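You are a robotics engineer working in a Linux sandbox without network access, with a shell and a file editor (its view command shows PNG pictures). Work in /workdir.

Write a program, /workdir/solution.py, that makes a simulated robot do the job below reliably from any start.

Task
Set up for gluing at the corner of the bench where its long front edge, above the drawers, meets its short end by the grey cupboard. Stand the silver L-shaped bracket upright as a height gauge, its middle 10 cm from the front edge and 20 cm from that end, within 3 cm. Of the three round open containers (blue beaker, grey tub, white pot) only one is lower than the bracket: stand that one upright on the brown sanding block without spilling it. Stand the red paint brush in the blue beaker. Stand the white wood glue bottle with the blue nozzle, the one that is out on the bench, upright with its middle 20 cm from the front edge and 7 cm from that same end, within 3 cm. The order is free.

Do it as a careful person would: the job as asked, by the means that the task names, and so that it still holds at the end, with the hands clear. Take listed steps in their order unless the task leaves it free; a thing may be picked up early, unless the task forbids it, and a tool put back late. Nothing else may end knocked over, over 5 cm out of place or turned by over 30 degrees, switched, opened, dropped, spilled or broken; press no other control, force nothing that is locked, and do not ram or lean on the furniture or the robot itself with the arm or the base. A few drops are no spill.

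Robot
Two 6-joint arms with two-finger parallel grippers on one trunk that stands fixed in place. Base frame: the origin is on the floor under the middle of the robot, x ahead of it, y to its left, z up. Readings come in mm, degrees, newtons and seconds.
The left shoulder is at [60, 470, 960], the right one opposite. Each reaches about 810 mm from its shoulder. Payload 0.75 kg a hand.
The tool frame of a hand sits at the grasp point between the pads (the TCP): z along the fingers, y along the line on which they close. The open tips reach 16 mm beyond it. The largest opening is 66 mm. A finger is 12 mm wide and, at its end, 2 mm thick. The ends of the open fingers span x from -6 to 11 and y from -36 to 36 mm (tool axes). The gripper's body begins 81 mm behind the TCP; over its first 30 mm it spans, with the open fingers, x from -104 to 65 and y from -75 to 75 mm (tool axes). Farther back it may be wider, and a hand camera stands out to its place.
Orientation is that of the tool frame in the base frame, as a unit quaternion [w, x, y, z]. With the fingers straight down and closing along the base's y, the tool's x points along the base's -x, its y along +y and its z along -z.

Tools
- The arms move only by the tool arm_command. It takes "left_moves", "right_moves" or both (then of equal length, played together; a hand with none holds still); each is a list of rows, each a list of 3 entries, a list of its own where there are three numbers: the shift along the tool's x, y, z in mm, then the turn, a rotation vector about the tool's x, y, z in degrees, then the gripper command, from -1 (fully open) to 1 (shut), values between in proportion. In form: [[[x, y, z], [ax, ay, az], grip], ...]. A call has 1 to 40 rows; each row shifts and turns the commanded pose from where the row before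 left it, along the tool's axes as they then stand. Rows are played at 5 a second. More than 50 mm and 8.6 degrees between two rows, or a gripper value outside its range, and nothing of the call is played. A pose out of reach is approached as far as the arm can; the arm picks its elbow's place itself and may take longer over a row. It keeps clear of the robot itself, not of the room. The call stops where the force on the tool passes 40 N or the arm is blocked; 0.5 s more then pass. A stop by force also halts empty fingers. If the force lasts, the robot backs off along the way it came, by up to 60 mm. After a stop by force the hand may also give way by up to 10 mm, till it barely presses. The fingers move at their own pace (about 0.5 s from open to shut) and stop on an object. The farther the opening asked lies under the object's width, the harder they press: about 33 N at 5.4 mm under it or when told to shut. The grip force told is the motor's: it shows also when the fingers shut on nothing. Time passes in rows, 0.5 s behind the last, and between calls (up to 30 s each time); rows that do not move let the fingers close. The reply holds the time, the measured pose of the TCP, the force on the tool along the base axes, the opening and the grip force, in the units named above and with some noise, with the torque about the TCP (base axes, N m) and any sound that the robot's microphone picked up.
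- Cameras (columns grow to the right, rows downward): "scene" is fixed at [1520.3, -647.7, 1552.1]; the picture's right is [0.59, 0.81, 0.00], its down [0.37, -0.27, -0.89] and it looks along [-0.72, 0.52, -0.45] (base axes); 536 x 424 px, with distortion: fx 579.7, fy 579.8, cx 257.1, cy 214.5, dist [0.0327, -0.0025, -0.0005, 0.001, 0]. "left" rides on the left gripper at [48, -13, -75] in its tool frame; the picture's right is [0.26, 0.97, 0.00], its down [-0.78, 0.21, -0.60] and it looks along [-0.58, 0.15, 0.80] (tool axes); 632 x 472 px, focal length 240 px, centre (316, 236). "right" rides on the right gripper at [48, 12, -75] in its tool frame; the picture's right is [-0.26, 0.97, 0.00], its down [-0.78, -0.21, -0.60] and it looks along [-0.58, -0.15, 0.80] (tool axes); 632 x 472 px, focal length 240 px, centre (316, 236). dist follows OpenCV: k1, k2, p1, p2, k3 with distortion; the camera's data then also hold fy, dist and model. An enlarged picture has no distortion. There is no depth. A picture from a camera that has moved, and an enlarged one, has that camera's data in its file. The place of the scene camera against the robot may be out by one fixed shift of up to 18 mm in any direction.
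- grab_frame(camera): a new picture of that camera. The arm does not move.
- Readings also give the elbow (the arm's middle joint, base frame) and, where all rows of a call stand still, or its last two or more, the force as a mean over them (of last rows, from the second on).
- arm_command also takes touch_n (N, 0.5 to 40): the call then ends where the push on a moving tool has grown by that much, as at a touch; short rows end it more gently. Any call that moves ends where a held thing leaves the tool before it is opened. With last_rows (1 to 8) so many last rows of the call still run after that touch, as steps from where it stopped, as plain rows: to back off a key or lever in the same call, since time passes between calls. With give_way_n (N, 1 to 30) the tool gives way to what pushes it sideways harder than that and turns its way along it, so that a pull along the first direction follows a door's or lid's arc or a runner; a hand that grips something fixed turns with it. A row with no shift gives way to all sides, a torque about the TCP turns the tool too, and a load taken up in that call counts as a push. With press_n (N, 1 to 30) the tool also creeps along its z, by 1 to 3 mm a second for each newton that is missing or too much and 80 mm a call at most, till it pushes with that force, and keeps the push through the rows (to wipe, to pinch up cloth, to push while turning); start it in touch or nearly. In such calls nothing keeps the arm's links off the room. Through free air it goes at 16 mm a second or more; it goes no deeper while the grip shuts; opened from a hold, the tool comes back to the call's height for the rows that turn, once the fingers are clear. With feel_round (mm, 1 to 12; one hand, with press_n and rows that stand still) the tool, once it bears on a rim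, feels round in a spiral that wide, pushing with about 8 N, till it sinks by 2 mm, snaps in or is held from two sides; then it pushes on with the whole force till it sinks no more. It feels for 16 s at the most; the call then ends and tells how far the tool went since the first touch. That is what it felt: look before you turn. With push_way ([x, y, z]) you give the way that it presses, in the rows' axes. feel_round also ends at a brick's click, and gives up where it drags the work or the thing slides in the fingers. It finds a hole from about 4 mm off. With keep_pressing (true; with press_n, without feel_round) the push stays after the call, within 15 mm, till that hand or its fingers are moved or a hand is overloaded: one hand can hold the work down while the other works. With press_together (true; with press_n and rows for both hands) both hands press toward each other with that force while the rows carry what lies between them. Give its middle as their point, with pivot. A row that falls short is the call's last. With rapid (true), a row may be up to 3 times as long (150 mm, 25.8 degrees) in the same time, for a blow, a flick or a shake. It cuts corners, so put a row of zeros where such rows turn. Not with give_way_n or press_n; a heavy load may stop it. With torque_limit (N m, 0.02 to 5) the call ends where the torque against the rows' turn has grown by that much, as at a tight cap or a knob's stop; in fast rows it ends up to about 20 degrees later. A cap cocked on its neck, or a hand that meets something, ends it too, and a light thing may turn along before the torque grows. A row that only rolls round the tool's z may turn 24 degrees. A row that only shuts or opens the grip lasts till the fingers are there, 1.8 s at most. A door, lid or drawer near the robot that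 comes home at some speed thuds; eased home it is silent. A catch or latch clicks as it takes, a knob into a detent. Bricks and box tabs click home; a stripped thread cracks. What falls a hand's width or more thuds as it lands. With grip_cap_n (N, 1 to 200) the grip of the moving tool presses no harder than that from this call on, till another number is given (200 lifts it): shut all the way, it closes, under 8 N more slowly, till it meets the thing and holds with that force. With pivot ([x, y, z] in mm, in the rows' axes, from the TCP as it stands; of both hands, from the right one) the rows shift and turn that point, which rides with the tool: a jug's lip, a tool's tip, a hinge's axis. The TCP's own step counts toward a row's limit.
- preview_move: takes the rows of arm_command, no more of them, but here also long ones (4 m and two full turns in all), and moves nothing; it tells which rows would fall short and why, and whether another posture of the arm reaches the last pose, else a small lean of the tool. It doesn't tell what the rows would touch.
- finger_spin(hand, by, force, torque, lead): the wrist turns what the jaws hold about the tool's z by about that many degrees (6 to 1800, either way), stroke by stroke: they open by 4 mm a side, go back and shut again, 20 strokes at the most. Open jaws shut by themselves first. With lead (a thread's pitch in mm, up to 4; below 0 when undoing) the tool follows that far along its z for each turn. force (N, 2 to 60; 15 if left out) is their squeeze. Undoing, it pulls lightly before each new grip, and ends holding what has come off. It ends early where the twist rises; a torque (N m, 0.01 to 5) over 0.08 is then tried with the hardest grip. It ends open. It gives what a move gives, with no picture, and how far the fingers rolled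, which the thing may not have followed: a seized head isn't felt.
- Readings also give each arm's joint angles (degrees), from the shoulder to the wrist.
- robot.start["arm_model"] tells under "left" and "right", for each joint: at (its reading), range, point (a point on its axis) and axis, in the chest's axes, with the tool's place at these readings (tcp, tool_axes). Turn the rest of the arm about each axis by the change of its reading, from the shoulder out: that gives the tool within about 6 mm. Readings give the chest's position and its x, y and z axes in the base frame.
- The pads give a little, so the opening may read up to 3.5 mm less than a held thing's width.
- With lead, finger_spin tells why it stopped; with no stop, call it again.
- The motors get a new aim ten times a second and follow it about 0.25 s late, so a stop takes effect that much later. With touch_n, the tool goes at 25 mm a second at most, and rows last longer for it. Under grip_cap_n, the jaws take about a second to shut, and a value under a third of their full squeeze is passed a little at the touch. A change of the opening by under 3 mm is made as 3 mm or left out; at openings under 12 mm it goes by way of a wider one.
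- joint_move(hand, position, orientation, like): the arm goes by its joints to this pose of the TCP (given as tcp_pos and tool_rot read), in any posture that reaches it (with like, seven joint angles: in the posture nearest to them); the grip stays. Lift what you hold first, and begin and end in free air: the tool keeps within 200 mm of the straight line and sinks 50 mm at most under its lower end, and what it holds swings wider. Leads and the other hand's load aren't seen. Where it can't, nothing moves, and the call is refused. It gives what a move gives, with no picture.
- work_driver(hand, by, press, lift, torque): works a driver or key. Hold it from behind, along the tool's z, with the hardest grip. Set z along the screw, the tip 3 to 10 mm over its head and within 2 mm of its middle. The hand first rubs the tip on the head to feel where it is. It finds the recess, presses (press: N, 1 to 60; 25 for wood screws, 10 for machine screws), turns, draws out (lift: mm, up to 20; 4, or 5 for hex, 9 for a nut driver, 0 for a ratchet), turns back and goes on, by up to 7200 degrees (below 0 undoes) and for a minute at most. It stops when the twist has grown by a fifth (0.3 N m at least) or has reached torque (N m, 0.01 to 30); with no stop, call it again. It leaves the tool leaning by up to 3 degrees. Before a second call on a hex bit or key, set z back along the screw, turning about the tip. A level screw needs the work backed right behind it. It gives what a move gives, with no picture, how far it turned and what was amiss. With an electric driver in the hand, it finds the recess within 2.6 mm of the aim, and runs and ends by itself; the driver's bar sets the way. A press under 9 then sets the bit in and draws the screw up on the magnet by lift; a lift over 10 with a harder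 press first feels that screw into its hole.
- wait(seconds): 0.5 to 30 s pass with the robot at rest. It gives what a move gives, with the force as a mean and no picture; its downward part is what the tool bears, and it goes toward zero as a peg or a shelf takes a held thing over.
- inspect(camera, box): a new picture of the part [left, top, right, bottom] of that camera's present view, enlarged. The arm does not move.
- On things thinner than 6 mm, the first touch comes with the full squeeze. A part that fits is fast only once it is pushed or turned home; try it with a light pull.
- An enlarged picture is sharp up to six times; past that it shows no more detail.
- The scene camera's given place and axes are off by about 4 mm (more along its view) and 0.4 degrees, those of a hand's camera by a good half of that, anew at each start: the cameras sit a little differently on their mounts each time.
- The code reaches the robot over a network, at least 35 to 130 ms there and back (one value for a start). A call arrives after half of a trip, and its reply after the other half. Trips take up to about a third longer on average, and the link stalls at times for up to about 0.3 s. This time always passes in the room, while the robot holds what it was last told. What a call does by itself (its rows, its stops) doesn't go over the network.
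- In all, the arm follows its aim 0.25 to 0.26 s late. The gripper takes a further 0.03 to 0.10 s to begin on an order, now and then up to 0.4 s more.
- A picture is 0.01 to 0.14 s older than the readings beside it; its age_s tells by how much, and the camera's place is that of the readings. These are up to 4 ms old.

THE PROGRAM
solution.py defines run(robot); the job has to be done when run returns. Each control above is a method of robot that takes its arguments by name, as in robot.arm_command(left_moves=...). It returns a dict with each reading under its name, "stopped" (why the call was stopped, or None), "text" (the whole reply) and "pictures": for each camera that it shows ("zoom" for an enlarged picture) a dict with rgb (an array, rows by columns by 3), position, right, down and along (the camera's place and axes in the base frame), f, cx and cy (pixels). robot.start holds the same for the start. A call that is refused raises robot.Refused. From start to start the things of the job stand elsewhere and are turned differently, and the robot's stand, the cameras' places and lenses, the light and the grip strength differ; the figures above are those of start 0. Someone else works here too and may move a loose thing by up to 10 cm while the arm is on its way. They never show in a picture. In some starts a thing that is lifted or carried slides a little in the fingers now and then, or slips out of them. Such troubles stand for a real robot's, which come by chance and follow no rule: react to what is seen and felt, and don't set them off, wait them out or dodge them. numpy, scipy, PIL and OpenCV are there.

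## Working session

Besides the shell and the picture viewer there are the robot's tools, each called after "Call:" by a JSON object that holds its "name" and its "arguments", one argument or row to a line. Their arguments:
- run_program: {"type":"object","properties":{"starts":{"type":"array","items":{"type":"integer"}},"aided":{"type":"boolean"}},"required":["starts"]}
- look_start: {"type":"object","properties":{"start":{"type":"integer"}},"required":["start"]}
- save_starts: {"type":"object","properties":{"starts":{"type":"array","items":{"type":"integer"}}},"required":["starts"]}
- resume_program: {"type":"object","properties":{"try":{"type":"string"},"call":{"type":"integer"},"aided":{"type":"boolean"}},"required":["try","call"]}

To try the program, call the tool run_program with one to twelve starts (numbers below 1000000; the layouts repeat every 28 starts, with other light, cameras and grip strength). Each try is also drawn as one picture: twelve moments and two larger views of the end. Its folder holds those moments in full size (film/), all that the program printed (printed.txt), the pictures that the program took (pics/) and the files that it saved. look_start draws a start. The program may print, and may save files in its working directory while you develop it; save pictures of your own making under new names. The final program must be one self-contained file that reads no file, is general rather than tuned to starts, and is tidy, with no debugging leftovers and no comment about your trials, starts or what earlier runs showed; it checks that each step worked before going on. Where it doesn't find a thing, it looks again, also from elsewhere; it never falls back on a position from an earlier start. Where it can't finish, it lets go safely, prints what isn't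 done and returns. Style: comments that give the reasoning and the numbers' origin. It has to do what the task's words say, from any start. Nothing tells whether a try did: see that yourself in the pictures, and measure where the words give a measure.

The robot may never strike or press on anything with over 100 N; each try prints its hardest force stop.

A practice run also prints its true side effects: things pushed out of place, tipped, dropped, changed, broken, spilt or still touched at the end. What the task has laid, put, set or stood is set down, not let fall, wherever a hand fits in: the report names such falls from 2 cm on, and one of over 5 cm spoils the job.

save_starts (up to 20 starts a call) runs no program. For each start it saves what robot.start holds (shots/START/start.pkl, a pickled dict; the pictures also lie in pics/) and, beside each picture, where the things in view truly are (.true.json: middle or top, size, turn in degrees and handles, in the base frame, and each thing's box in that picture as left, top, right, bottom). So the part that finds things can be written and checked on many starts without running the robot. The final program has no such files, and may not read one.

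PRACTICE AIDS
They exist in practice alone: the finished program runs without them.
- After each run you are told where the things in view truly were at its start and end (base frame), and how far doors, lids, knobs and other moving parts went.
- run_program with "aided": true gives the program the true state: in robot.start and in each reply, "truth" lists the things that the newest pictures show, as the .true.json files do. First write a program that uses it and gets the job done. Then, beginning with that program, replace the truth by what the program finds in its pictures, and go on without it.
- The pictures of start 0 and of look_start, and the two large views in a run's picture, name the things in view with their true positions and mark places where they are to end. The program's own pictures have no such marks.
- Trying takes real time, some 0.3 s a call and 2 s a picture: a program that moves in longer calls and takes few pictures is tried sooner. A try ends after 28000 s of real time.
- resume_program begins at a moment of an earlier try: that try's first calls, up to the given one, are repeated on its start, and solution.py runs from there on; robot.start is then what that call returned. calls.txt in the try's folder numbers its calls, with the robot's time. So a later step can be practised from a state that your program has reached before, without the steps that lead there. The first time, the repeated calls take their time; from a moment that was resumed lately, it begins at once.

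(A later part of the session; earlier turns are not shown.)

Call:
{"name": "run_program", "arguments": {
  "starts": [7,10,14,15,16,17,18,19,20,21],
  "aided": true
}}

```text
start 7: the program ran to its end; ended at 406 s after 306 calls; force stops 0; side effects: none; picture: runs/016_start7/film.png
truly, at the start (base frame, mm): angle bracket middle [538.0, 144.0, 880.0], turned 117.0 degrees; workbench top top [1168.0, -317.0, 850.0], turned -135.0 degrees; glue pot middle [432.0, 115.0, 870.0], turned 176.0 degrees; sanding block middle [322.0, 30.0, 865.0], turned -119.0 degrees; paint brush middle [587.0, -136.0, 857.0], turned 135.0 degrees; water beaker middle [646.0, 93.0, 890.0], turned 38.0 degrees; glue bottle middle [599.0, 226.0, 937.0], turned -75.0 degrees; hand vacuum power button middle [244.0, 912.0, 952.0], slid to -0.0 (shut 0.0, open 2.0); frontless drawer box middle [424.0, 707.0, 863.0], turned -135.0 degrees; hand vacuum middle [179.0, 958.0, 876.0], turned -35.0 degrees; drawer box right wheel middle [416.0, 506.0, 842.0], turned to 0.0 degrees (shut 0.0, open 360.0); glue tub middle [629.0, -35.0, 893.0], turned -135.0 degrees
truly, at the end (base frame, mm): angle bracket middle [462.0, -36.0, 880.0], turned 58.0 degrees; workbench top top [1168.0, -317.0, 850.0], turned -135.0 degrees; glue pot middle [320.0, 32.0, 900.0], turned 157.0 degrees; sanding block middle [322.0, 30.0, 865.0], turned -119.0 degrees; paint brush middle [641.0, 71.0, 936.0], turned 78.0 degrees; water beaker middle [646.0, 93.0, 890.0], turned 38.0 degrees; glue bottle middle [443.0, 133.0, 937.0], turned -106.0 degrees; drawer box right wheel middle [416.0, 506.0, 842.0], turned to 0.0 degrees (shut 0.0, open 360.0); glue tub middle [629.0, -35.0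, 893.0], turned -135.0 degrees; frontless drawer box middle [424.0, 707.0, 863.0], turned -135.0 degrees
truly, parts that move: hand vacuum power button slides from 0 (shut) to 2 (open) mm: -0 at the start, -0 to -0 on the way, -0 at the end; drawer box right wheel turns from 0 (shut) to 360 (open) degrees: 0 at the start, 0 to 0 on the way, 0 at the end; mirror panel turns from 0 (shut) to 50 (open) degrees: 0 at the start, 0 to 0 on the way, 0 at the end; mirror light key slides from 0 (shut) to 3 (open) mm: -0 at the start, -0 to -0 on the way, -0 at the end
done|['bracket', 'pot', 'brush', 'bottle']

start 10: the program ran to its end; ended at 344 s after 284 calls; force stops 0; side effects: none; picture: runs/016_start10/film.png
truly, at the start (base frame, mm): angle bracket middle [580.0, 198.0, 880.0], turned 53.0 degrees; workbench top top [1203.0, -281.0, 850.0], turned -135.0 degrees; glue pot middle [477.0, 163.0, 870.0], turned 108.0 degrees; sanding block middle [376.0, 25.0, 865.0], turned -37.0 degrees; paint brush middle [611.0, -153.0, 857.0], turned 36.0 degrees; water beaker middle [592.0, 84.0, 890.0], turned 80.0 degrees; glue bottle middle [606.0, 327.0, 937.0], turned -69.0 degrees; glue tub middle [665.0, 0.0, 893.0], turned -135.0 degrees
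truly, at the end (base frame, mm): angle bracket middle [499.0, -2.0, 880.0], turned 30.0 degrees; workbench top top [1203.0, -281.0, 850.0], turned -135.0 degrees; glue pot middle [376.0, 22.0, 900.0], turned 88.0 degrees; sanding block middle [375.0, 27.0, 865.0], turned -37.0 degrees; paint brush middle [603.0, 63.0, 936.0], turned 117.0 degrees; water beaker middle [592.0, 84.0, 890.0], turned 81.0 degrees; glue bottle middle [479.0, 161.0, 937.0], turned -106.0 degrees; drawer box right wheel middle [451.0, 542.0, 842.0], turned to 0.0 degrees (shut 0.0, open 360.0); glue tub middle [665.0, 0.0, 893.0], turned -135.0 degrees
truly, parts that move: drawer box right wheel turns from 0 (shut) to 360 (open) degrees: 0 at the start, 0 to 0 on the way, 0 at the end; mirror panel turns from 0 (shut) to 50 (open) degrees: 0 at the start, 0 to 0 on the way, 0 at the end; left bench drawer slides from 0 (shut) to 380 (open) mm: 0 at the start, 0 to 0 on the way, 0 at the end; drawer box left wheel turns from 0 (shut) to 360 (open) degrees: 0 at the start, 0 to 0 on the way, 0 at the end; mirror light key slides from 0 (shut) to 3 (open) mm: -0 at the start, -0 to -0 on the way, -0 at the end
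done|['bracket', 'pot', 'brush', 'bottle']

start 14: the program ran to its end; ended at 436 s after 339 calls; force stops 0; side effects: none; picture: runs/016_start14/film.png
truly, at the start (base frame, mm): angle bracket middle [503.0, 309.0, 880.0], turned -178.0 degrees; workbench top top [1168.0, -246.0, 850.0], turned -135.0 degrees; glue pot middle [412.0, 231.0, 870.0], turned 127.0 degrees; sanding block middle [354.0, 112.0, 865.0], turned 16.0 degrees; paint brush middle [511.0, -118.0, 857.0], turned -47.0 degrees; water beaker middle [518.0, 146.0, 890.0], turned -173.0 degrees; glue bottle middle [626.0, 237.0, 937.0], turned -42.0 degrees; glue tub middle [629.0, 35.0, 893.0], turned -135.0 degrees; drawer box right wheel middle [416.0, 577.0, 842.0], turned to 0.0 degrees (shut 0.0, open 360.0)
truly, at the end (base frame, mm): angle bracket middle [465.0, 35.0, 880.0], turned -120.0 degrees; workbench top top [1168.0, -246.0, 850.0], turned -135.0 degrees; glue pot middle [357.0, 108.0, 900.0], turned 108.0 degrees; sanding block middle [354.0, 112.0, 865.0], turned 16.0 degrees; paint brush middle [521.0, 123.0, 936.0], turned 101.0 degrees; water beaker middle [517.0, 145.0, 890.0], turned -173.0 degrees; glue bottle middle [441.0, 199.0, 937.0], turned -68.0 degrees; drawer box right wheel middle [416.0, 577.0, 842.0], turned to 0.0 degrees (shut 0.0, open 360.0)
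truly, parts that move: drawer box right wheel turns from 0 (shut) to 360 (open) degrees: 0 at the start, 0 to 0 on the way, 0 at the end; mirror panel turns from 0 (shut) to 50 (open) degrees: 0 at the start, 0 to 0 on the way, 0 at the end; mirror light key slides from 0 (shut) to 3 (open) mm: -0 at the start, -0 to -0 on the way, -0 at the end; left bench drawer slides from 0 (shut) to 380 (open) mm: 0 at the start, 0 to 0 on the way, 0 at the end
done|['bracket', 'pot', 'brush', 'bottle']|76 bracket is no longer seen in its place

start 15: the program ran to its end; ended at 527 s after 416 calls; force stops 0; side effects: none; picture: runs/016_start15/film.png
truly, at the start (base frame, mm): angle bracket middle [510.0, 244.0, 880.0], turned 136.0 degrees; workbench top top [1203.0, -281.0, 850.0], turned -135.0 degrees; glue pot middle [508.0, 139.0, 870.0], turned -38.0 degrees; sanding block middle [359.0, 83.0, 865.0], turned -58.0 degrees; paint brush middle [672.0, -170.0, 857.0], turned -32.0 degrees; water beaker middle [631.0, 122.0, 890.0], turned -143.0 degrees; glue bottle middle [670.0, 271.0, 937.0], turned 138.0 degrees; glue tub middle [665.0, 0.0, 893.0], turned -135.0 degrees
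truly, at the end (base frame, mm): angle bracket middle [501.0, 2.0, 880.0], turned 75.0 degrees; workbench top top [1203.0, -281.0, 850.0], turned -135.0 degrees; glue pot middle [363.0, 91.0, 900.0], turned -67.0 degrees; sanding block middle [358.0, 83.0, 865.0], turned -58.0 degrees; paint brush middle [643.0, 102.0, 936.0], turned 120.0 degrees; water beaker middle [631.0, 122.0, 890.0], turned -143.0 degrees; glue bottle middle [479.0, 163.0, 937.0], turned 65.0 degrees; drawer box right wheel middle [451.0, 542.0, 842.0], turned to 0.0 degrees (shut 0.0, open 360.0); glue tub middle [665.0, 0.0, 893.0], turned -135.0 degrees
truly, parts that move: drawer box right wheel turns from 0 (shut) to 360 (open) degrees: 0 at the start, 0 to 0 on the way, 0 at the end; mirror panel turns from 0 (shut) to 50 (open) degrees: 0 at the start, 0 to 0 on the way, 0 at the end; left bench drawer slides from 0 (shut) to 380 (open) mm: 0 at the start, 0 to 0 on the way, 0 at the end; mirror light key slides from 0 (shut) to 3 (open) mm: -0 at the start, -0 to -0 on the way, -0 at the end
done|['bracket', 'pot', 'brush', 'bottle']|76 bracket has moved|289 bottle has slipped out

start 16: the program ran to its end; ended at 427 s after 322 calls; force stops 0; side effects: none; picture: runs/016_start16/film.png
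truly, at the start (base frame, mm): angle bracket middle [525.0, 313.0, 880.0], turned 110.0 degrees; workbench top top [1168.0, -246.0, 850.0], turned -135.0 degrees; glue pot middle [378.0, 192.0, 870.0], turned -37.0 degrees; sanding block middle [325.0, 91.0, 865.0], turned 47.0 degrees; paint brush middle [709.0, -168.0, 857.0], turned -113.0 degrees; water beaker middle [508.0, 119.0, 890.0], turned 46.0 degrees; glue bottle middle [689.0, 250.0, 937.0], turned 73.0 degrees
truly, at the end (base frame, mm): angle bracket middle [459.0, 37.0, 880.0], turned 73.0 degrees; workbench top top [1168.0, -246.0, 850.0], turned -135.0 degrees; glue pot middle [322.0, 90.0, 900.0], turned -37.0 degrees; sanding block middle [325.0, 91.0, 865.0], turned 47.0 degrees; paint brush middle [510.0, 96.0, 936.0], turned 96.0 degrees; water beaker middle [508.0, 118.0, 890.0], turned 47.0 degrees; glue bottle middle [441.0, 199.0, 937.0], turned 19.0 degrees; drawer box right wheel middle [416.0, 577.0, 842.0], turned to 0.0 degrees (shut 0.0, open 360.0)
truly, parts that move: drawer box right wheel turns from 0 (shut) to 360 (open) degrees: 0 at the start, 0 to 0 on the way, 0 at the end; mirror panel turns from 0 (shut) to 50 (open) degrees: 0 at the start, 0 to 0 on the way, 0 at the end; left bench drawer slides from 0 (shut) to 380 (open) mm: 0 at the start, 0 to 0 on the way, 0 at the end; mirror light key slides from 0 (shut) to 3 (open) mm: -0 at the start, -0 to -0 on the way, -0 at the end
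done|['bracket', 'pot', 'brush', 'bottle']|176 brush has moved

start 17: the program ran to its end; ended at 523 s after 423 calls; force stops 0; side effects: none; picture: runs/016_start17/film.png
truly, at the start (base frame, mm): angle bracket middle [498.0, 226.0, 880.0], turned -37.0 degrees; workbench top top [1168.0, -317.0, 850.0], turned -135.0 degrees; glue pot middle [407.0, 119.0, 870.0], turned -136.0 degrees; sanding block middle [335.0, 10.0, 865.0], turned 127.0 degrees; paint brush middle [623.0, -237.0, 857.0], turned -117.0 degrees; water beaker middle [617.0, 127.0, 890.0], turned 119.0 degrees; glue bottle middle [689.0, 197.0, 937.0], turned 120.0 degrees; glue tub middle [629.0, -35.0, 893.0], turned -135.0 degrees
truly, at the end (base frame, mm): angle bracket middle [466.0, -38.0, 880.0], turned -15.0 degrees; workbench top top [1168.0, -317.0, 850.0], turned -135.0 degrees; glue pot middle [338.0, 16.0, 900.0], turned -144.0 degrees; sanding block middle [335.0, 10.0, 865.0], turned 127.0 degrees; paint brush middle [610.0, 105.0, 936.0], turned 65.0 degrees; water beaker middle [619.0, 126.0, 890.0], turned 119.0 degrees; glue bottle middle [442.0, 127.0, 937.0], turned 133.0 degrees; drawer box right wheel middle [416.0, 506.0, 842.0], turned to 0.0 degrees (shut 0.0, open 360.0); glue tub middle [629.0, -35.0, 893.0], turned -135.0 degrees
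truly, parts that move: drawer box right wheel turns from 0 (shut) to 360 (open) degrees: 0 at the start, 0 to 0 on the way, 0 at the end; mirror panel turns from 0 (shut) to 50 (open) degrees: 0 at the start, 0 to 0 on the way, 0 at the end; mirror light key slides from 0 (shut) to 3 (open) mm: -0 at the start, -0 to -0 on the way, -0 at the end; left bench drawer slides from 0 (shut) to 380 (open) mm: 0 at the start, 0 to 0 on the way, 0 at the end
done|['bracket', 'pot', 'brush', 'bottle']|182 right arm stopped:  7 (right hand): held thing l|340 bottle has moved|346 bottle has moved|356 bottle has moved|392 bottle has slid in fingers

start 18: the program ran to its end; ended at 343 s after 264 calls; force stops 0; side effects: none; picture: runs/016_start18/film.png
truly, at the start (base frame, mm): angle bracket middle [525.0, 185.0, 880.0], turned 61.0 degrees; workbench top top [1203.0, -352.0, 850.0], turned -135.0 degrees; glue pot middle [455.0, 66.0, 870.0], turned 125.0 degrees; sanding block middle [349.0, 13.0, 865.0], turned 51.0 degrees; paint brush middle [722.0, -248.0, 857.0], turned -13.0 degrees; water beaker middle [592.0, 30.0, 890.0], turned 90.0 degrees; glue bottle middle [636.0, 196.0, 937.0], turned -14.0 degrees; hand vacuum power button middle [280.0, 877.0, 952.0], slid to -0.0 (shut 0.0, open 2.0); hand vacuum middle [214.0, 923.0, 876.0], turned -35.0 degrees; frontless drawer box middle [460.0, 672.0, 863.0], turned -135.0 degrees; drawer box right wheel middle [451.0, 471.0, 842.0], turned to 0.0 degrees (shut 0.0, open 360.0)
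truly, at the end (base frame, mm): angle bracket middle [498.0, -71.0, 880.0], turned 29.0 degrees; workbench top top [1203.0, -352.0, 850.0], turned -135.0 degrees; glue pot middle [347.0, 11.0, 900.0], turned 106.0 degrees; sanding block middle [349.0, 13.0, 865.0], turned 51.0 degrees; paint brush middle [590.0, 6.0, 936.0], turned 80.0 degrees; water beaker middle [594.0, 29.0, 890.0], turned 89.0 degrees; glue bottle middle [478.0, 96.0, 937.0], turned -44.0 degrees; drawer box right wheel middle [451.0, 471.0, 842.0], turned to 0.0 degrees (shut 0.0, open 360.0); glue tub middle [665.0, -71.0, 893.0], turned -135.0 degrees; frontless drawer box middle [460.0, 672.0, 863.0], turned -135.0 degrees
truly, parts that move: hand vacuum power button slides from 0 (shut) to 2 (open) mm: -0 at the start, -0 to -0 on the way, -0 at the end; drawer box right wheel turns from 0 (shut) to 360 (open) degrees: 0 at the start, 0 to 0 on the way, 0 at the end; mirror panel turns from 0 (shut) to 50 (open) degrees: 0 at the start, 0 to 0 on the way, 0 at the end; mirror light key slides from 0 (shut) to 3 (open) mm: -0 at the start, -0 to -0 on the way, -0 at the end
done|['bracket', 'pot', 'brush', 'bottle']

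start 19: the program ran to its end; ended at 508 s after 387 calls; force stops 0; side effects: none; picture: runs/016_start19/film.png
truly, at the start (base frame, mm): angle bracket middle [530.0, 199.0, 880.0], turned 64.0 degrees; workbench top top [1203.0, -352.0, 850.0], turned -135.0 degrees; glue pot middle [453.0, 120.0, 870.0], turned -148.0 degrees; sanding block middle [378.0, 1.0, 865.0], turned 36.0 degrees; paint brush middle [703.0, -287.0, 857.0], turned 134.0 degrees; water beaker middle [548.0, 15.0, 890.0], turned -135.0 degrees; glue bottle middle [653.0, 168.0, 937.0], turned -46.0 degrees; glue tub middle [665.0, -71.0, 893.0], turned -135.0 degrees
truly, at the end (base frame, mm): angle bracket middle [497.0, -69.0, 880.0], turned 45.0 degrees; workbench top top [1203.0, -352.0, 850.0], turned -135.0 degrees; glue pot middle [376.0, 2.0, 900.0], turned -158.0 degrees; sanding block middle [378.0, 1.0, 865.0], turned 36.0 degrees; paint brush middle [541.0, -7.0, 936.0], turned 72.0 degrees; water beaker middle [548.0, 15.0, 890.0], turned -136.0 degrees; glue bottle middle [476.0, 95.0, 937.0], turned -33.0 degrees; drawer box right wheel middle [451.0, 471.0, 842.0], turned to 0.0 degrees (shut 0.0, open 360.0); glue tub middle [665.0, -71.0, 893.0], turned -135.0 degrees; frontless drawer box middle [460.0, 672.0, 863.0], turned -135.0 degrees; right cam lock middle [280.0, 659.0, 892.0], turned to 0.0 degrees (shut 0.0, open 185.0)
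truly, parts that move: drawer box right wheel turns from 0 (shut) to 360 (open) degrees: 0 at the start, 0 to 0 on the way, 0 at the end; mirror panel turns from 0 (shut) to 50 (open) degrees: 0 at the start, 0 to 0 on the way, 0 at the end; right cam lock turns from 0 (shut) to 185 (open) degrees: 0 at the start, 0 to 0 on the way, 0 at the end; left bench drawer slides from 0 (shut) to 380 (open) mm: 0 at the start, 0 to 0 on the way, 0 at the end; mirror light key slides from 0 (shut) to 3 (open) mm: -0 at the start, -0 to -0 on the way, -0 at the end
done|['bracket', 'pot', 'brush', 'bottle']|78 bracket has moved|84 bracket is no longer seen in its place|217 pot has slid in fingers|249 brush has moved

start 20: the program ran to its end; ended at 399 s after 290 calls; force stops 0; side effects: none; picture: runs/016_start20/film.png
truly, at the start (base frame, mm): angle bracket middle [525.0, 241.0, 880.0], turned 74.0 degrees; workbench top top [1168.0, -317.0, 850.0], turned -135.0 degrees; glue pot middle [477.0, 75.0, 870.0], turned 40.0 degrees; sanding block middle [339.0, 66.0, 865.0], turned 147.0 degrees; paint brush middle [541.0, -166.0, 857.0], turned -98.0 degrees; water beaker middle [634.0, 83.0, 890.0], turned -41.0 degrees; glue bottle middle [643.0, 228.0, 937.0], turned -144.0 degrees; glue tub middle [629.0, -35.0, 893.0], turned -135.0 degrees; drawer box right wheel middle [416.0, 506.0, 842.0], turned to 0.0 degrees (shut 0.0, open 360.0)
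truly, at the end (base frame, mm): angle bracket middle [462.0, -33.0, 880.0], turned 30.0 degrees; workbench top top [1168.0, -317.0, 850.0], turned -135.0 degrees; glue pot middle [337.0, 67.0, 900.0], turned 11.0 degrees; sanding block middle [339.0, 66.0, 865.0], turned 147.0 degrees; paint brush middle [627.0, 60.0, 936.0], turned 70.0 degrees; water beaker middle [635.0, 82.0, 890.0], turned -41.0 degrees; glue bottle middle [440.0, 132.0, 937.0], turned -176.0 degrees; drawer box right wheel middle [416.0, 506.0, 842.0], turned to 0.0 degrees (shut 0.0, open 360.0); glue tub middle [629.0, -35.0, 893.0], turned -135.0 degrees
truly, parts that move: drawer box right wheel turns from 0 (shut) to 360 (open) degrees: 0 at the start, 0 to 0 on the way, 0 at the end; mirror panel turns from 0 (shut) to 50 (open) degrees: 0 at the start, 0 to 0 on the way, 0 at the end; mirror light key slides from 0 (shut) to 3 (open) mm: -0 at the start, -0 to -0 on the way, -0 at the end
done|['bracket', 'pot', 'brush', 'bottle']

start 21: the program ran to its end; ended at 1968 s after 1279 calls; force stops 0; side effects: none; picture: runs/016_start21/film.png
truly, at the start (base frame, mm): angle bracket middle [479.0, 262.0, 880.0], turned -150.0 degrees; workbench top top [1168.0, -246.0, 850.0], turned -135.0 degrees; glue pot middle [433.0, 184.0, 870.0], turned 36.0 degrees; sanding block middle [338.0, 136.0, 865.0], turned -43.0 degrees; paint brush middle [689.0, -127.0, 857.0], turned -143.0 degrees; water beaker middle [566.0, 177.0, 890.0], turned 99.0 degrees; glue bottle middle [609.0, 347.0, 937.0], turned 34.0 degrees
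truly, at the end (base frame, mm): angle bracket middle [538.0, 238.0, 880.0], turned -172.0 degrees; workbench top top [1168.0, -246.0, 850.0], turned -135.0 degrees; glue pot middle [433.0, 184.0, 870.0], turned 36.0 degrees; sanding block middle [338.0, 136.0, 865.0], turned -43.0 degrees; paint brush middle [481.0, -41.0, 857.0], turned -34.0 degrees; water beaker middle [566.0, 177.0, 890.0], turned 99.0 degrees; glue bottle middle [609.0, 347.0, 937.0], turned 34.0 degrees; drawer box right wheel middle [416.0, 577.0, 842.0], turned to 0.0 degrees (shut 0.0, open 360.0); glue tub middle [629.0, 35.0, 893.0], turned -135.0 degrees; mirror panel middle [931.0, 366.0, 1050.0], turned to 0.0 degrees (shut 0.0, open 50.0)
truly, parts that move: drawer box right wheel turns from 0 (shut) to 360 (open) degrees: 0 at the start, 0 to 0 on the way, 0 at the end; mirror panel turns from 0 (shut) to 50 (open) degrees: 0 at the start, 0 to 0 on the way, 0 at the end; left bench drawer slides from 0 (shut) to 380 (open) mm: 0 at the start, 0 to 0 on the way, 0 at the end; mirror light key slides from 0 (shut) to 3 (open) mm: -0 at the start, -0 to -0 on the way, -0 at the end
done|[]|65 bracket was not found|138 block is no longer seen in its place|212 bottle is no longer seen in its place|287 bottle is no longer seen in its place|362 tub has moved|374 block is no longer seen in its place|450 beaker and tub and brush has moved|467 pot is no longer seen in its place|544 tub has moved|555 brush is no longer seen in its place|654 brush has slid in fingers|655 right arm stopped:  7 (right hand): held thing l|756 right arm stopped:  8 (right hand): held thing l|850 fingers missed brush|940 brush has moved|947 brush has moved|957 brush has moved|996 brush has slid in fingers|1002 brush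 has slid in fingers|1007 brush has slid in fingers|1013 brush has slid in fingers|1026 bracket is no longer seen in its place|1070 no room to set brush down|1111 no room to set brush down|1152 no room to set brush down|1193 no room to set brush down|1233 no room to set brush down|1274 no room to set brush down
```

```bash
cd /workdir; ls; ls runs | tail -20; wc -l src/*.py; grep -E "calibrated|corner" runs/016_start21/log.txt
```

```text
a.txt
b.txt
build.sh
dev
final.sh
o.png
o1.png
old
pics
runs
shots
sol_v1.py
sol_v2.py
sol_v3.py
solution.py
src
start0
015_start10
015_start11
015_start12
015_start13
015_start14
015_start3
015_start5
015_start6
015_start7
015_start9
016_start10
016_start14
016_start15
016_start16
016_start17
016_start18
016_start19
016_start20
016_start21
016_start7
  155 src/a_geom.py
  143 src/b_things.py
  168 src/c_arm.py
  227 src/d_eyes.py
  181 src/e_find.py
  117 src/f_plan.py
  182 src/g_scene.py
  549 src/h_job.py
 1722 total
65 88s calibrated 1459 12
65 88s corner [232.  106.8] -46.2 [0.52 0.4 ] [12. 16.]
```

```bash
cd /workdir; cat src/a_geom.py src/b_things.py
```

```text
from collections import Counter
from contextlib import suppress
from functools import partial
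from typing import NamedTuple

import cv2
import numpy as np
from scipy.spatial.transform import Rotation

# Units are mm and degrees, in the base frame. A pose is a 4 x 4 matrix.

BENCH = 850.0  # height of the bench top
NEVER = 100.0  # a cost from which on a choice is ruled out


class Trouble(Exception):
    """A step did not work; the caller looks afresh and tries again."""


# ---------------------------------------------------------------- geometry

def spin(axis, degrees):
    """Pose (or array of poses) that turns about axis 0, 1 or 2."""
    a = np.radians(np.asarray(degrees, float))
    i, j = (axis + 1) % 3, (axis + 2) % 3
    pose = np.tile(np.eye(4), a.shape + (1, 1))
    pose[..., i, i] = pose[..., j, j] = np.cos(a)
    pose[..., j, i] = np.sin(a)
    pose[..., i, j] = -np.sin(a)
    return pose


def shift(x=0.0, y=0.0, z=0.0):
    """Pose (or array of poses) that only shifts."""
    x, y, z = np.broadcast_arrays(x, y, z)
    pose = np.tile(np.eye(4), x.shape + (1, 1))
    pose[..., 0, 3], pose[..., 1, 3], pose[..., 2, 3] = x, y, z
    return pose


def screw(twist):
    """Pose (or array of poses) from a shift and a rotation vector."""
    pose = shift(*twist.T[:3])
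    pose[..., :3, :3] = Rotation.from_rotvec(twist[..., 3:], degrees=True).as_matrix()
    return pose


def twist_between(a, b):
    """Shift and rotation vector from pose a to pose b, along a's axes."""
    step = np.linalg.solve(a, b)
    return np.r_[step[:3, 3], Rotation.from_matrix(step[:3, :3]).as_rotvec(degrees=True)]


def carry(pose, points):
    """Points (n x 3) given in a pose's frame, in the base frame."""
    return np.asarray(points) @ np.swapaxes(pose[..., :3, :3], -1, -2) + pose[..., None, :3, 3]


def flat(x, y, yaw=0.0, z=BENCH):
    """Pose of a thing that stands or lies level."""
    return shift(x, y, z) @ spin(2, yaw)


def pointing(heading, tilt, roll=0.0):
    """Fingers down, swung up by tilt toward heading; at roll 0 the camera is underneath."""
    return spin(2, heading) @ spin(1, 180.0 - np.asarray(tilt, float)) @ spin(2, roll)


def bearing(vector):
    return np.degrees(np.arctan2(vector[..., 1], vector[..., 0]))


def is_level(pose):
    """Whether one of the pose's axes is plumb."""
    return abs(pose[2, :3]).max() > 0.9999


def wrap(degrees):
    return (degrees + 180.0) % 360.0 - 180.0


def grid(*ranges):
    """Every combination of the given values, as one flat array for each range."""
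    return [g.ravel() for g in np.meshgrid(*ranges, indexing="ij")]


class Chain:
    """Kinematics of one arm. The lengths follow from robot.start["arm_model"]."""

    UPPER, CRANK, FORE, HAND = 305.94, 11.31, 300.0, 200.0

    def __init__(self, side, start):
        self.sign = 1.0 if side == "right" else -1.0  # the left arm's joints are mirrored
        self.shoulder = np.add(start["arm_model"][side]["point"][1], start["chest position"])

    def frames(self, q):
        """A frame on each of the six joints, then the tool's."""
        q = np.asarray(q, float)
        base = shift(*self.shoulder) @ spin(2, self.sign * q[..., 0])
        upper = base @ spin(1, q[..., 1] + self.CRANK)
        fore = upper @ shift(z=self.UPPER) @ spin(1, q[..., 2] - self.CRANK)
        rolled = fore @ shift(z=self.FORE) @ spin(2, self.sign * q[..., 3])
        hand = rolled @ spin(1, q[..., 4])
        tool = hand @ spin(2, self.sign * q[..., 5]) @ shift(z=self.HAND)
        return base, upper, fore, rolled, hand, tool

    def tool(self, q):
        return self.frames(q)[-1]

    def jacobian(self, q):
        """The tool's shift and turn, along the base axes, for one degree of each joint."""
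        frames = self.frames(q)
        columns = []
        for frame, k in zip(frames, (2, 1, 1, 2, 1, 2)):
            axis = frame[:3, k] * (self.sign if k == 2 else 1.0)
            columns.append(np.r_[np.radians(np.cross(axis, frames[-1][:3, 3] - frame[:3, 3])), axis])
        return np.array(columns).T

    def joints(self, pose):
        """Joint angles with the elbow up and the wrist bent forward; NaN out of reach."""
        wrist = pose[..., :3, 3] - self.HAND * pose[..., :3, 2] - self.shoulder
        out, high = np.hypot(wrist[..., 0], wrist[..., 1]), wrist[..., 2]
        cosine = (out**2 + high**2 - self.UPPER**2 - self.FORE**2) / (2 * self.UPPER * self.FORE)
        bend = np.arccos(np.where(abs(cosine) <= 1, cosine, np.nan))
        lean = np.degrees(np.arctan2(out, high) - np.arctan2(
            self.FORE * np.sin(bend), self.UPPER + self.FORE * np.cos(bend)))
        bend = np.degrees(bend)
        rest = spin(1, -lean - bend) @ spin(2, -bearing(wrist)) @ pose
        return np.stack([self.sign * bearing(wrist), lean - self.CRANK, bend + self.CRANK,
                         self.sign * bearing(rest[..., :3, 2]),
                         np.degrees(np.arccos(np.clip(rest[..., 2, 2], -1, 1))),
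                         self.sign * np.degrees(np.arctan2(rest[..., 2, 1], -rest[..., 2, 0]))], -1)

    def lead(self, q, way):
        """How far each joint's aim must run ahead to move it that way (+1 or -1) against friction.

        Measured as aim minus reading over random moves. The shoulder's friction grows with
        the reach and, with the sag, puts the tool up to 25 mm low when it lifts.
        """
        _, _, fore, _, hand, tool = self.frames(q)
        elbow, wrist, tip = (np.linalg.norm(f[:2, 3] - self.shoulder[:2]) for f in (fore, hand, tool))
        load = 1.5 * elbow / 300 + 1.45 * (wrist - elbow) / 300 + 0.25 * (tip - wrist) / 200
        return np.where(way > 0, [0.14, -0.2 * load, 0.0, 0.15, 0.2, 0.18],
                        [-0.14, -0.95 * load, -0.65, -0.15, -0.2, -0.18])

    @staticmethod
    def strain(q):
        """0 in an easy posture, 1 or more at a limit, and huge beyond one or out of reach.

        The limits keep some degrees off the joints' ends, off the straight wrist (which would
        whirl) and off the straight elbow (where friction reads as a force near the 40 N stop).
        """
        low, high = np.array([-80, -50, 38, -150, 14, -168]), np.array([100, 66, 150, 150, 121, 168])
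        room = np.nan_to_num(np.minimum(q - low, high - q) / [10, 8, 24, 40, 14, 15], nan=-5)
        return np.maximum(1 - room, 0) ** 2 @ [1, 1, 3, 1, 1, 1] + NEVER * (room < 0).any(-1)


# ---------------------------------------------------------------- the things

BLOCK = 30.0  # height of the sanding block
GLUE = 27.0  # height of the glue in the pot
HANDLE = np.array([(-88, 1), (-85, 6), (-78, 10), (-65, 12.3), (-50, 11.3), (-35, 9), (-24, 8),
                   (-15, 9.7), (-5, 14), (5, 17.5), (14, 19.3)])  # the brush's half width along its length

# How else a thing may come to rest after a fall: roll, pitch and height. The brush may stand on
# its edge, lie on the 30 mm block or across an 80 mm rim, or lean on something at any slope.
FALLEN = {
    "bracket": [(90, 0), (0, 135)],
    "bottle": [(90, 0), (0, 90)],
    "brush": [(90, -5), (0, 1, 15), (0, 1, 30), (0, 1, 80)] + [
        (roll, way * pitch) for pitch in (12, 25, 40, 58, 76) for way in (1, -1) for roll in (0, 90)],
}


def outline(corners, step=6.0):
    """Points along a line through the corners, each with its direction (n x 6)."""
    corners = np.asarray(corners, float)
    along = np.r_[0, np.cumsum(np.linalg.norm(np.diff(corners, axis=0), axis=1))]
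    count = round(along[-1] / step)
    at = (np.arange(count) + 0.5) * along[-1] / count
    ahead, behind = (np.array([np.interp(at + d, along, column) for column in corners.T]).T for d in (0.5, -0.5))
    return np.c_[(ahead + behind) / 2, ahead - behind]


def ring(radius, z, step=6.0, squash=1.0):
    angles = np.linspace(0, 2 * np.pi, 73)
    return outline(np.c_[radius * np.cos(angles), squash * radius * np.sin(angles), np.full(73, z)], step)


def flanks(eye, r0, z0, r1, z1, squash=1.0):
    """What an eye sees of the outline of a piece of cone: down one side, round the foot, up the other."""
    x, y = eye[0], eye[1] / squash
    cosine = (r0 + (r1 - r0) * (eye[2] - z0) / (z1 - z0)) / np.hypot(x, y)
    if abs(cosine) > 0.95:
        return np.zeros((0, 6))
    angles = np.arctan2(y, x) + np.linspace(-1, 1, 25) * np.arccos(cosine)
    way = np.c_[np.cos(angles), squash * np.sin(angles), np.zeros(25)]
    foot, head = r0 * way + (0, 0, z0), r1 * way + (0, 0, z1)
    return outline(np.vstack([head[0], foot, head[-1]]), (z1 - z0 + 2 * r0) / 12)


def handle_outline(eye):
    """The outline of the brush's handle, which is oval in section and 11 mm thick."""
    x, wide = HANDLE.T
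    thick = np.minimum(wide, 5.5)
    across = np.c_[wide * (eye[2] - 6.5), -thick * eye[1]]
    rim = np.c_[wide, thick] * across / np.linalg.norm(across, axis=1, keepdims=True)
    return np.vstack([outline(np.c_[x, side * rim + (0, 6.5)], 7) for side in (-1, 1)])


def spots(xs, ys, zs):
    return np.array(grid(xs, ys, zs), float).T


class Thing:
    """A thing of the job: its shape, its looks, and its pose once that is known.

    Its frame lies in the middle of its underside. `boxes` fill it, each given as middle, half
    sizes and the radius of its upright corners; `edges` are the lines that show in pictures;
    `patches` tell points of its surface by colour; `cones` are round parts, whose outline
    depends on the eye's place. Turned by `period` it looks the same.
    """

    def __init__(self, name, period, boxes, edges, patches, cones=()):
        self.name, self.period, self.cones = name, period, cones
        self.pose, self.lost = None, True  # once lost, it still counts as an obstacle where it was last
        self.boxes, self.edges = np.array(boxes, float), np.vstack(edges)
        self.patches = {colour: np.vstack([p[:, :3] for p in parts]) for colour, parts in patches.items()}

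    def marks(self, eye=None):
        """Its edges and then its patches; with an eye in its frame, the round parts' outlines too."""
        sides = [flanks(eye, *cone) for cone in self.cones if eye is not None]
        if self.name == "brush":
            sides.append(handle_outline((0, 0, 300) if eye is None else eye))
        return [np.vstack([self.edges, *sides]), *self.patches.values()]

    def gap(self, points, pose=None):
        """Distance of base-frame points from its surface, below 0 inside."""
        pose = self.pose if pose is None else pose
        local = ((points - pose[:3, 3]) @ pose[:3, :3]).astype(np.float32)
        gaps = []
        for *middle, a, b, c, radius in self.boxes:
            x, y, z = (abs(local[..., k] - middle[k]) - half for k, half in enumerate((a - radius, b - radius, c)))
            side = np.hypot(np.maximum(x, 0), np.maximum(y, 0)) + np.minimum(np.maximum(x, y), 0) - radius
            gaps.append(np.hypot(np.maximum(side, 0), np.maximum(z, 0)) + np.minimum(np.maximum(side, z), 0))
        return np.min(gaps, axis=0)

    def balls(self):
        """Points over its surface (as balls of no size), in its own frame."""
        points = []
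        for *middle, a, b, c, radius in self.boxes:
            angles = np.radians(np.arange(22.5, 360, 45) if radius > 10 else np.arange(45, 360, 90))
            way = np.c_[np.cos(angles), np.sin(angles)]
            round_ = np.sign(way) * (a - radius, b - radius) + radius * way
            for z in np.linspace(-c, c, int(c / 18) + 2):
                points.append(middle + np.c_[round_, np.full(len(round_), z)])
            if a > 25 and radius < 10:
                points.append(middle + spots([0], [-b, b], [-c, c]))
        return np.pad(np.vstack(points), ((0, 0), (0, 1)))

    def stance(self, roll, pitch, height=0.0):
        """Its pose when so turned, with its first colour over the origin and its lowest point at that height."""
        turned = spin(1, pitch) @ spin(0, roll)
        x, y, _ = carry(turned, next(iter(self.patches.values()))).mean(0)
        return shift(-x, -y, height - carry(turned, self.balls()[:, :3])[:, 2].min()) @ turned


def make_things():
    """The shapes, measured in pictures of the things."""
    waist = np.linspace(-82, 10, 12)
    wide = np.interp(waist, *HANDLE.T) - 1.5
    return [
        Thing("beaker", 0, [(0, 0, 40, 34, 34, 40, 34)], [ring(33.3, 80)],
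              {"pale blue": [ring(r, z, 14) for r, z in ((26, 10), (29, 43), (32, 76))]}, [(27.7, 0, 33, 78)]),
        Thing("block", 180, [(0, 0, 15, 55, 31, 15, 2)],
              [outline([(-55, -31, 30), (55, -31, 30), (55, 31, 30), (-55, 31, 30), (-55, -31, 30)], 8)],
              {"cork": [spots(np.linspace(-53, 53, 7), [-29, -10, 10, 29], [29]), spots([-53, 0, 53], [-29, 29], [4])]}),
        Thing("bottle", 180, [(0, 0, 55, 33, 21, 55, 17), (0, 0, 120, 23, 18, 12, 17),
                              (0, 0, 142, 14.5, 14.5, 10, 14.5), (0, 0, 164, 5, 5, 12, 5)],
              [ring(14.3, 149.5)],
              {"deep blue": [ring(13, 136, 8), ring(13, 148, 8), ring(4, 157, 8), ring(2, 173, 6)],
               "white": [ring(31, 8, 12, 0.62), ring(31, 98, 10, 0.62), ring(22, 118, 14, 0.72)]},
              [(33.7, 3.5, 33.7, 95, 0.64), (14.3, 133.5, 14.3, 149), (7, 151, 3, 174)]),
        Thing("tub", 0, [(0, 0, 42.5, 38, 38, 42.5, 38)], [ring(37, 85)],
              {"white": [ring(35, z, 16) for z in (12, 47, 81)]}, [(38.5, 2, 38, 80)]),
        Thing("brush", 360, [(-52, 0, 6.5, 36, 12, 6.5, 4), (0, 0, 6.5, 15, 17, 6.5, 4), (51, 0, 6.5, 37, 20.5, 6.5, 2)],
              [outline([(x, -19, 12), (x, 19, 12)], 8) for x in (14, 45)],
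              {"red": [np.c_[waist, side * wide, np.full(12, 6.5)] for side in (-1, 0, 1)],
               "black": [spots([49, 67, 85], [-18, -6, 6, 18], [6.5])]}),
        Thing("pot", 0, [(0, 0, 20, 33, 33, 20, 33)], [ring(32.4, 40), ring(29, GLUE, 12)],
              {"cream": [ring(8, GLUE, 10), ring(22, GLUE, 10)]}, [(28, 2, 32.5, 38)]),
        Thing("bracket", 360, [(-28.7, 0, 30, 1.3, 20, 30, 0), (0, 0, 1.3, 30, 20, 1.3, 0)],
              [outline([(x, -20, z), (x, -20, 60), (x, 20, 60), (x, 20, z), (30, 20, z), (30, -20, z), (x, -20, z)], 9)
               for x, z in ((-30, 0), (-27.5, 2.5))],
              # The upright plate only mirrors the bench. The wood round the foot tells it from the white board.
              {"steel": [spots([-18, -4, 11, 26], [-16, 0, 16], [2.5])],
               "wood": [spots([-15, 0, 15, 30], [-27, 27], [0]), spots([37], [-20, -7, 7, 20], [0])]}),
    ]
```

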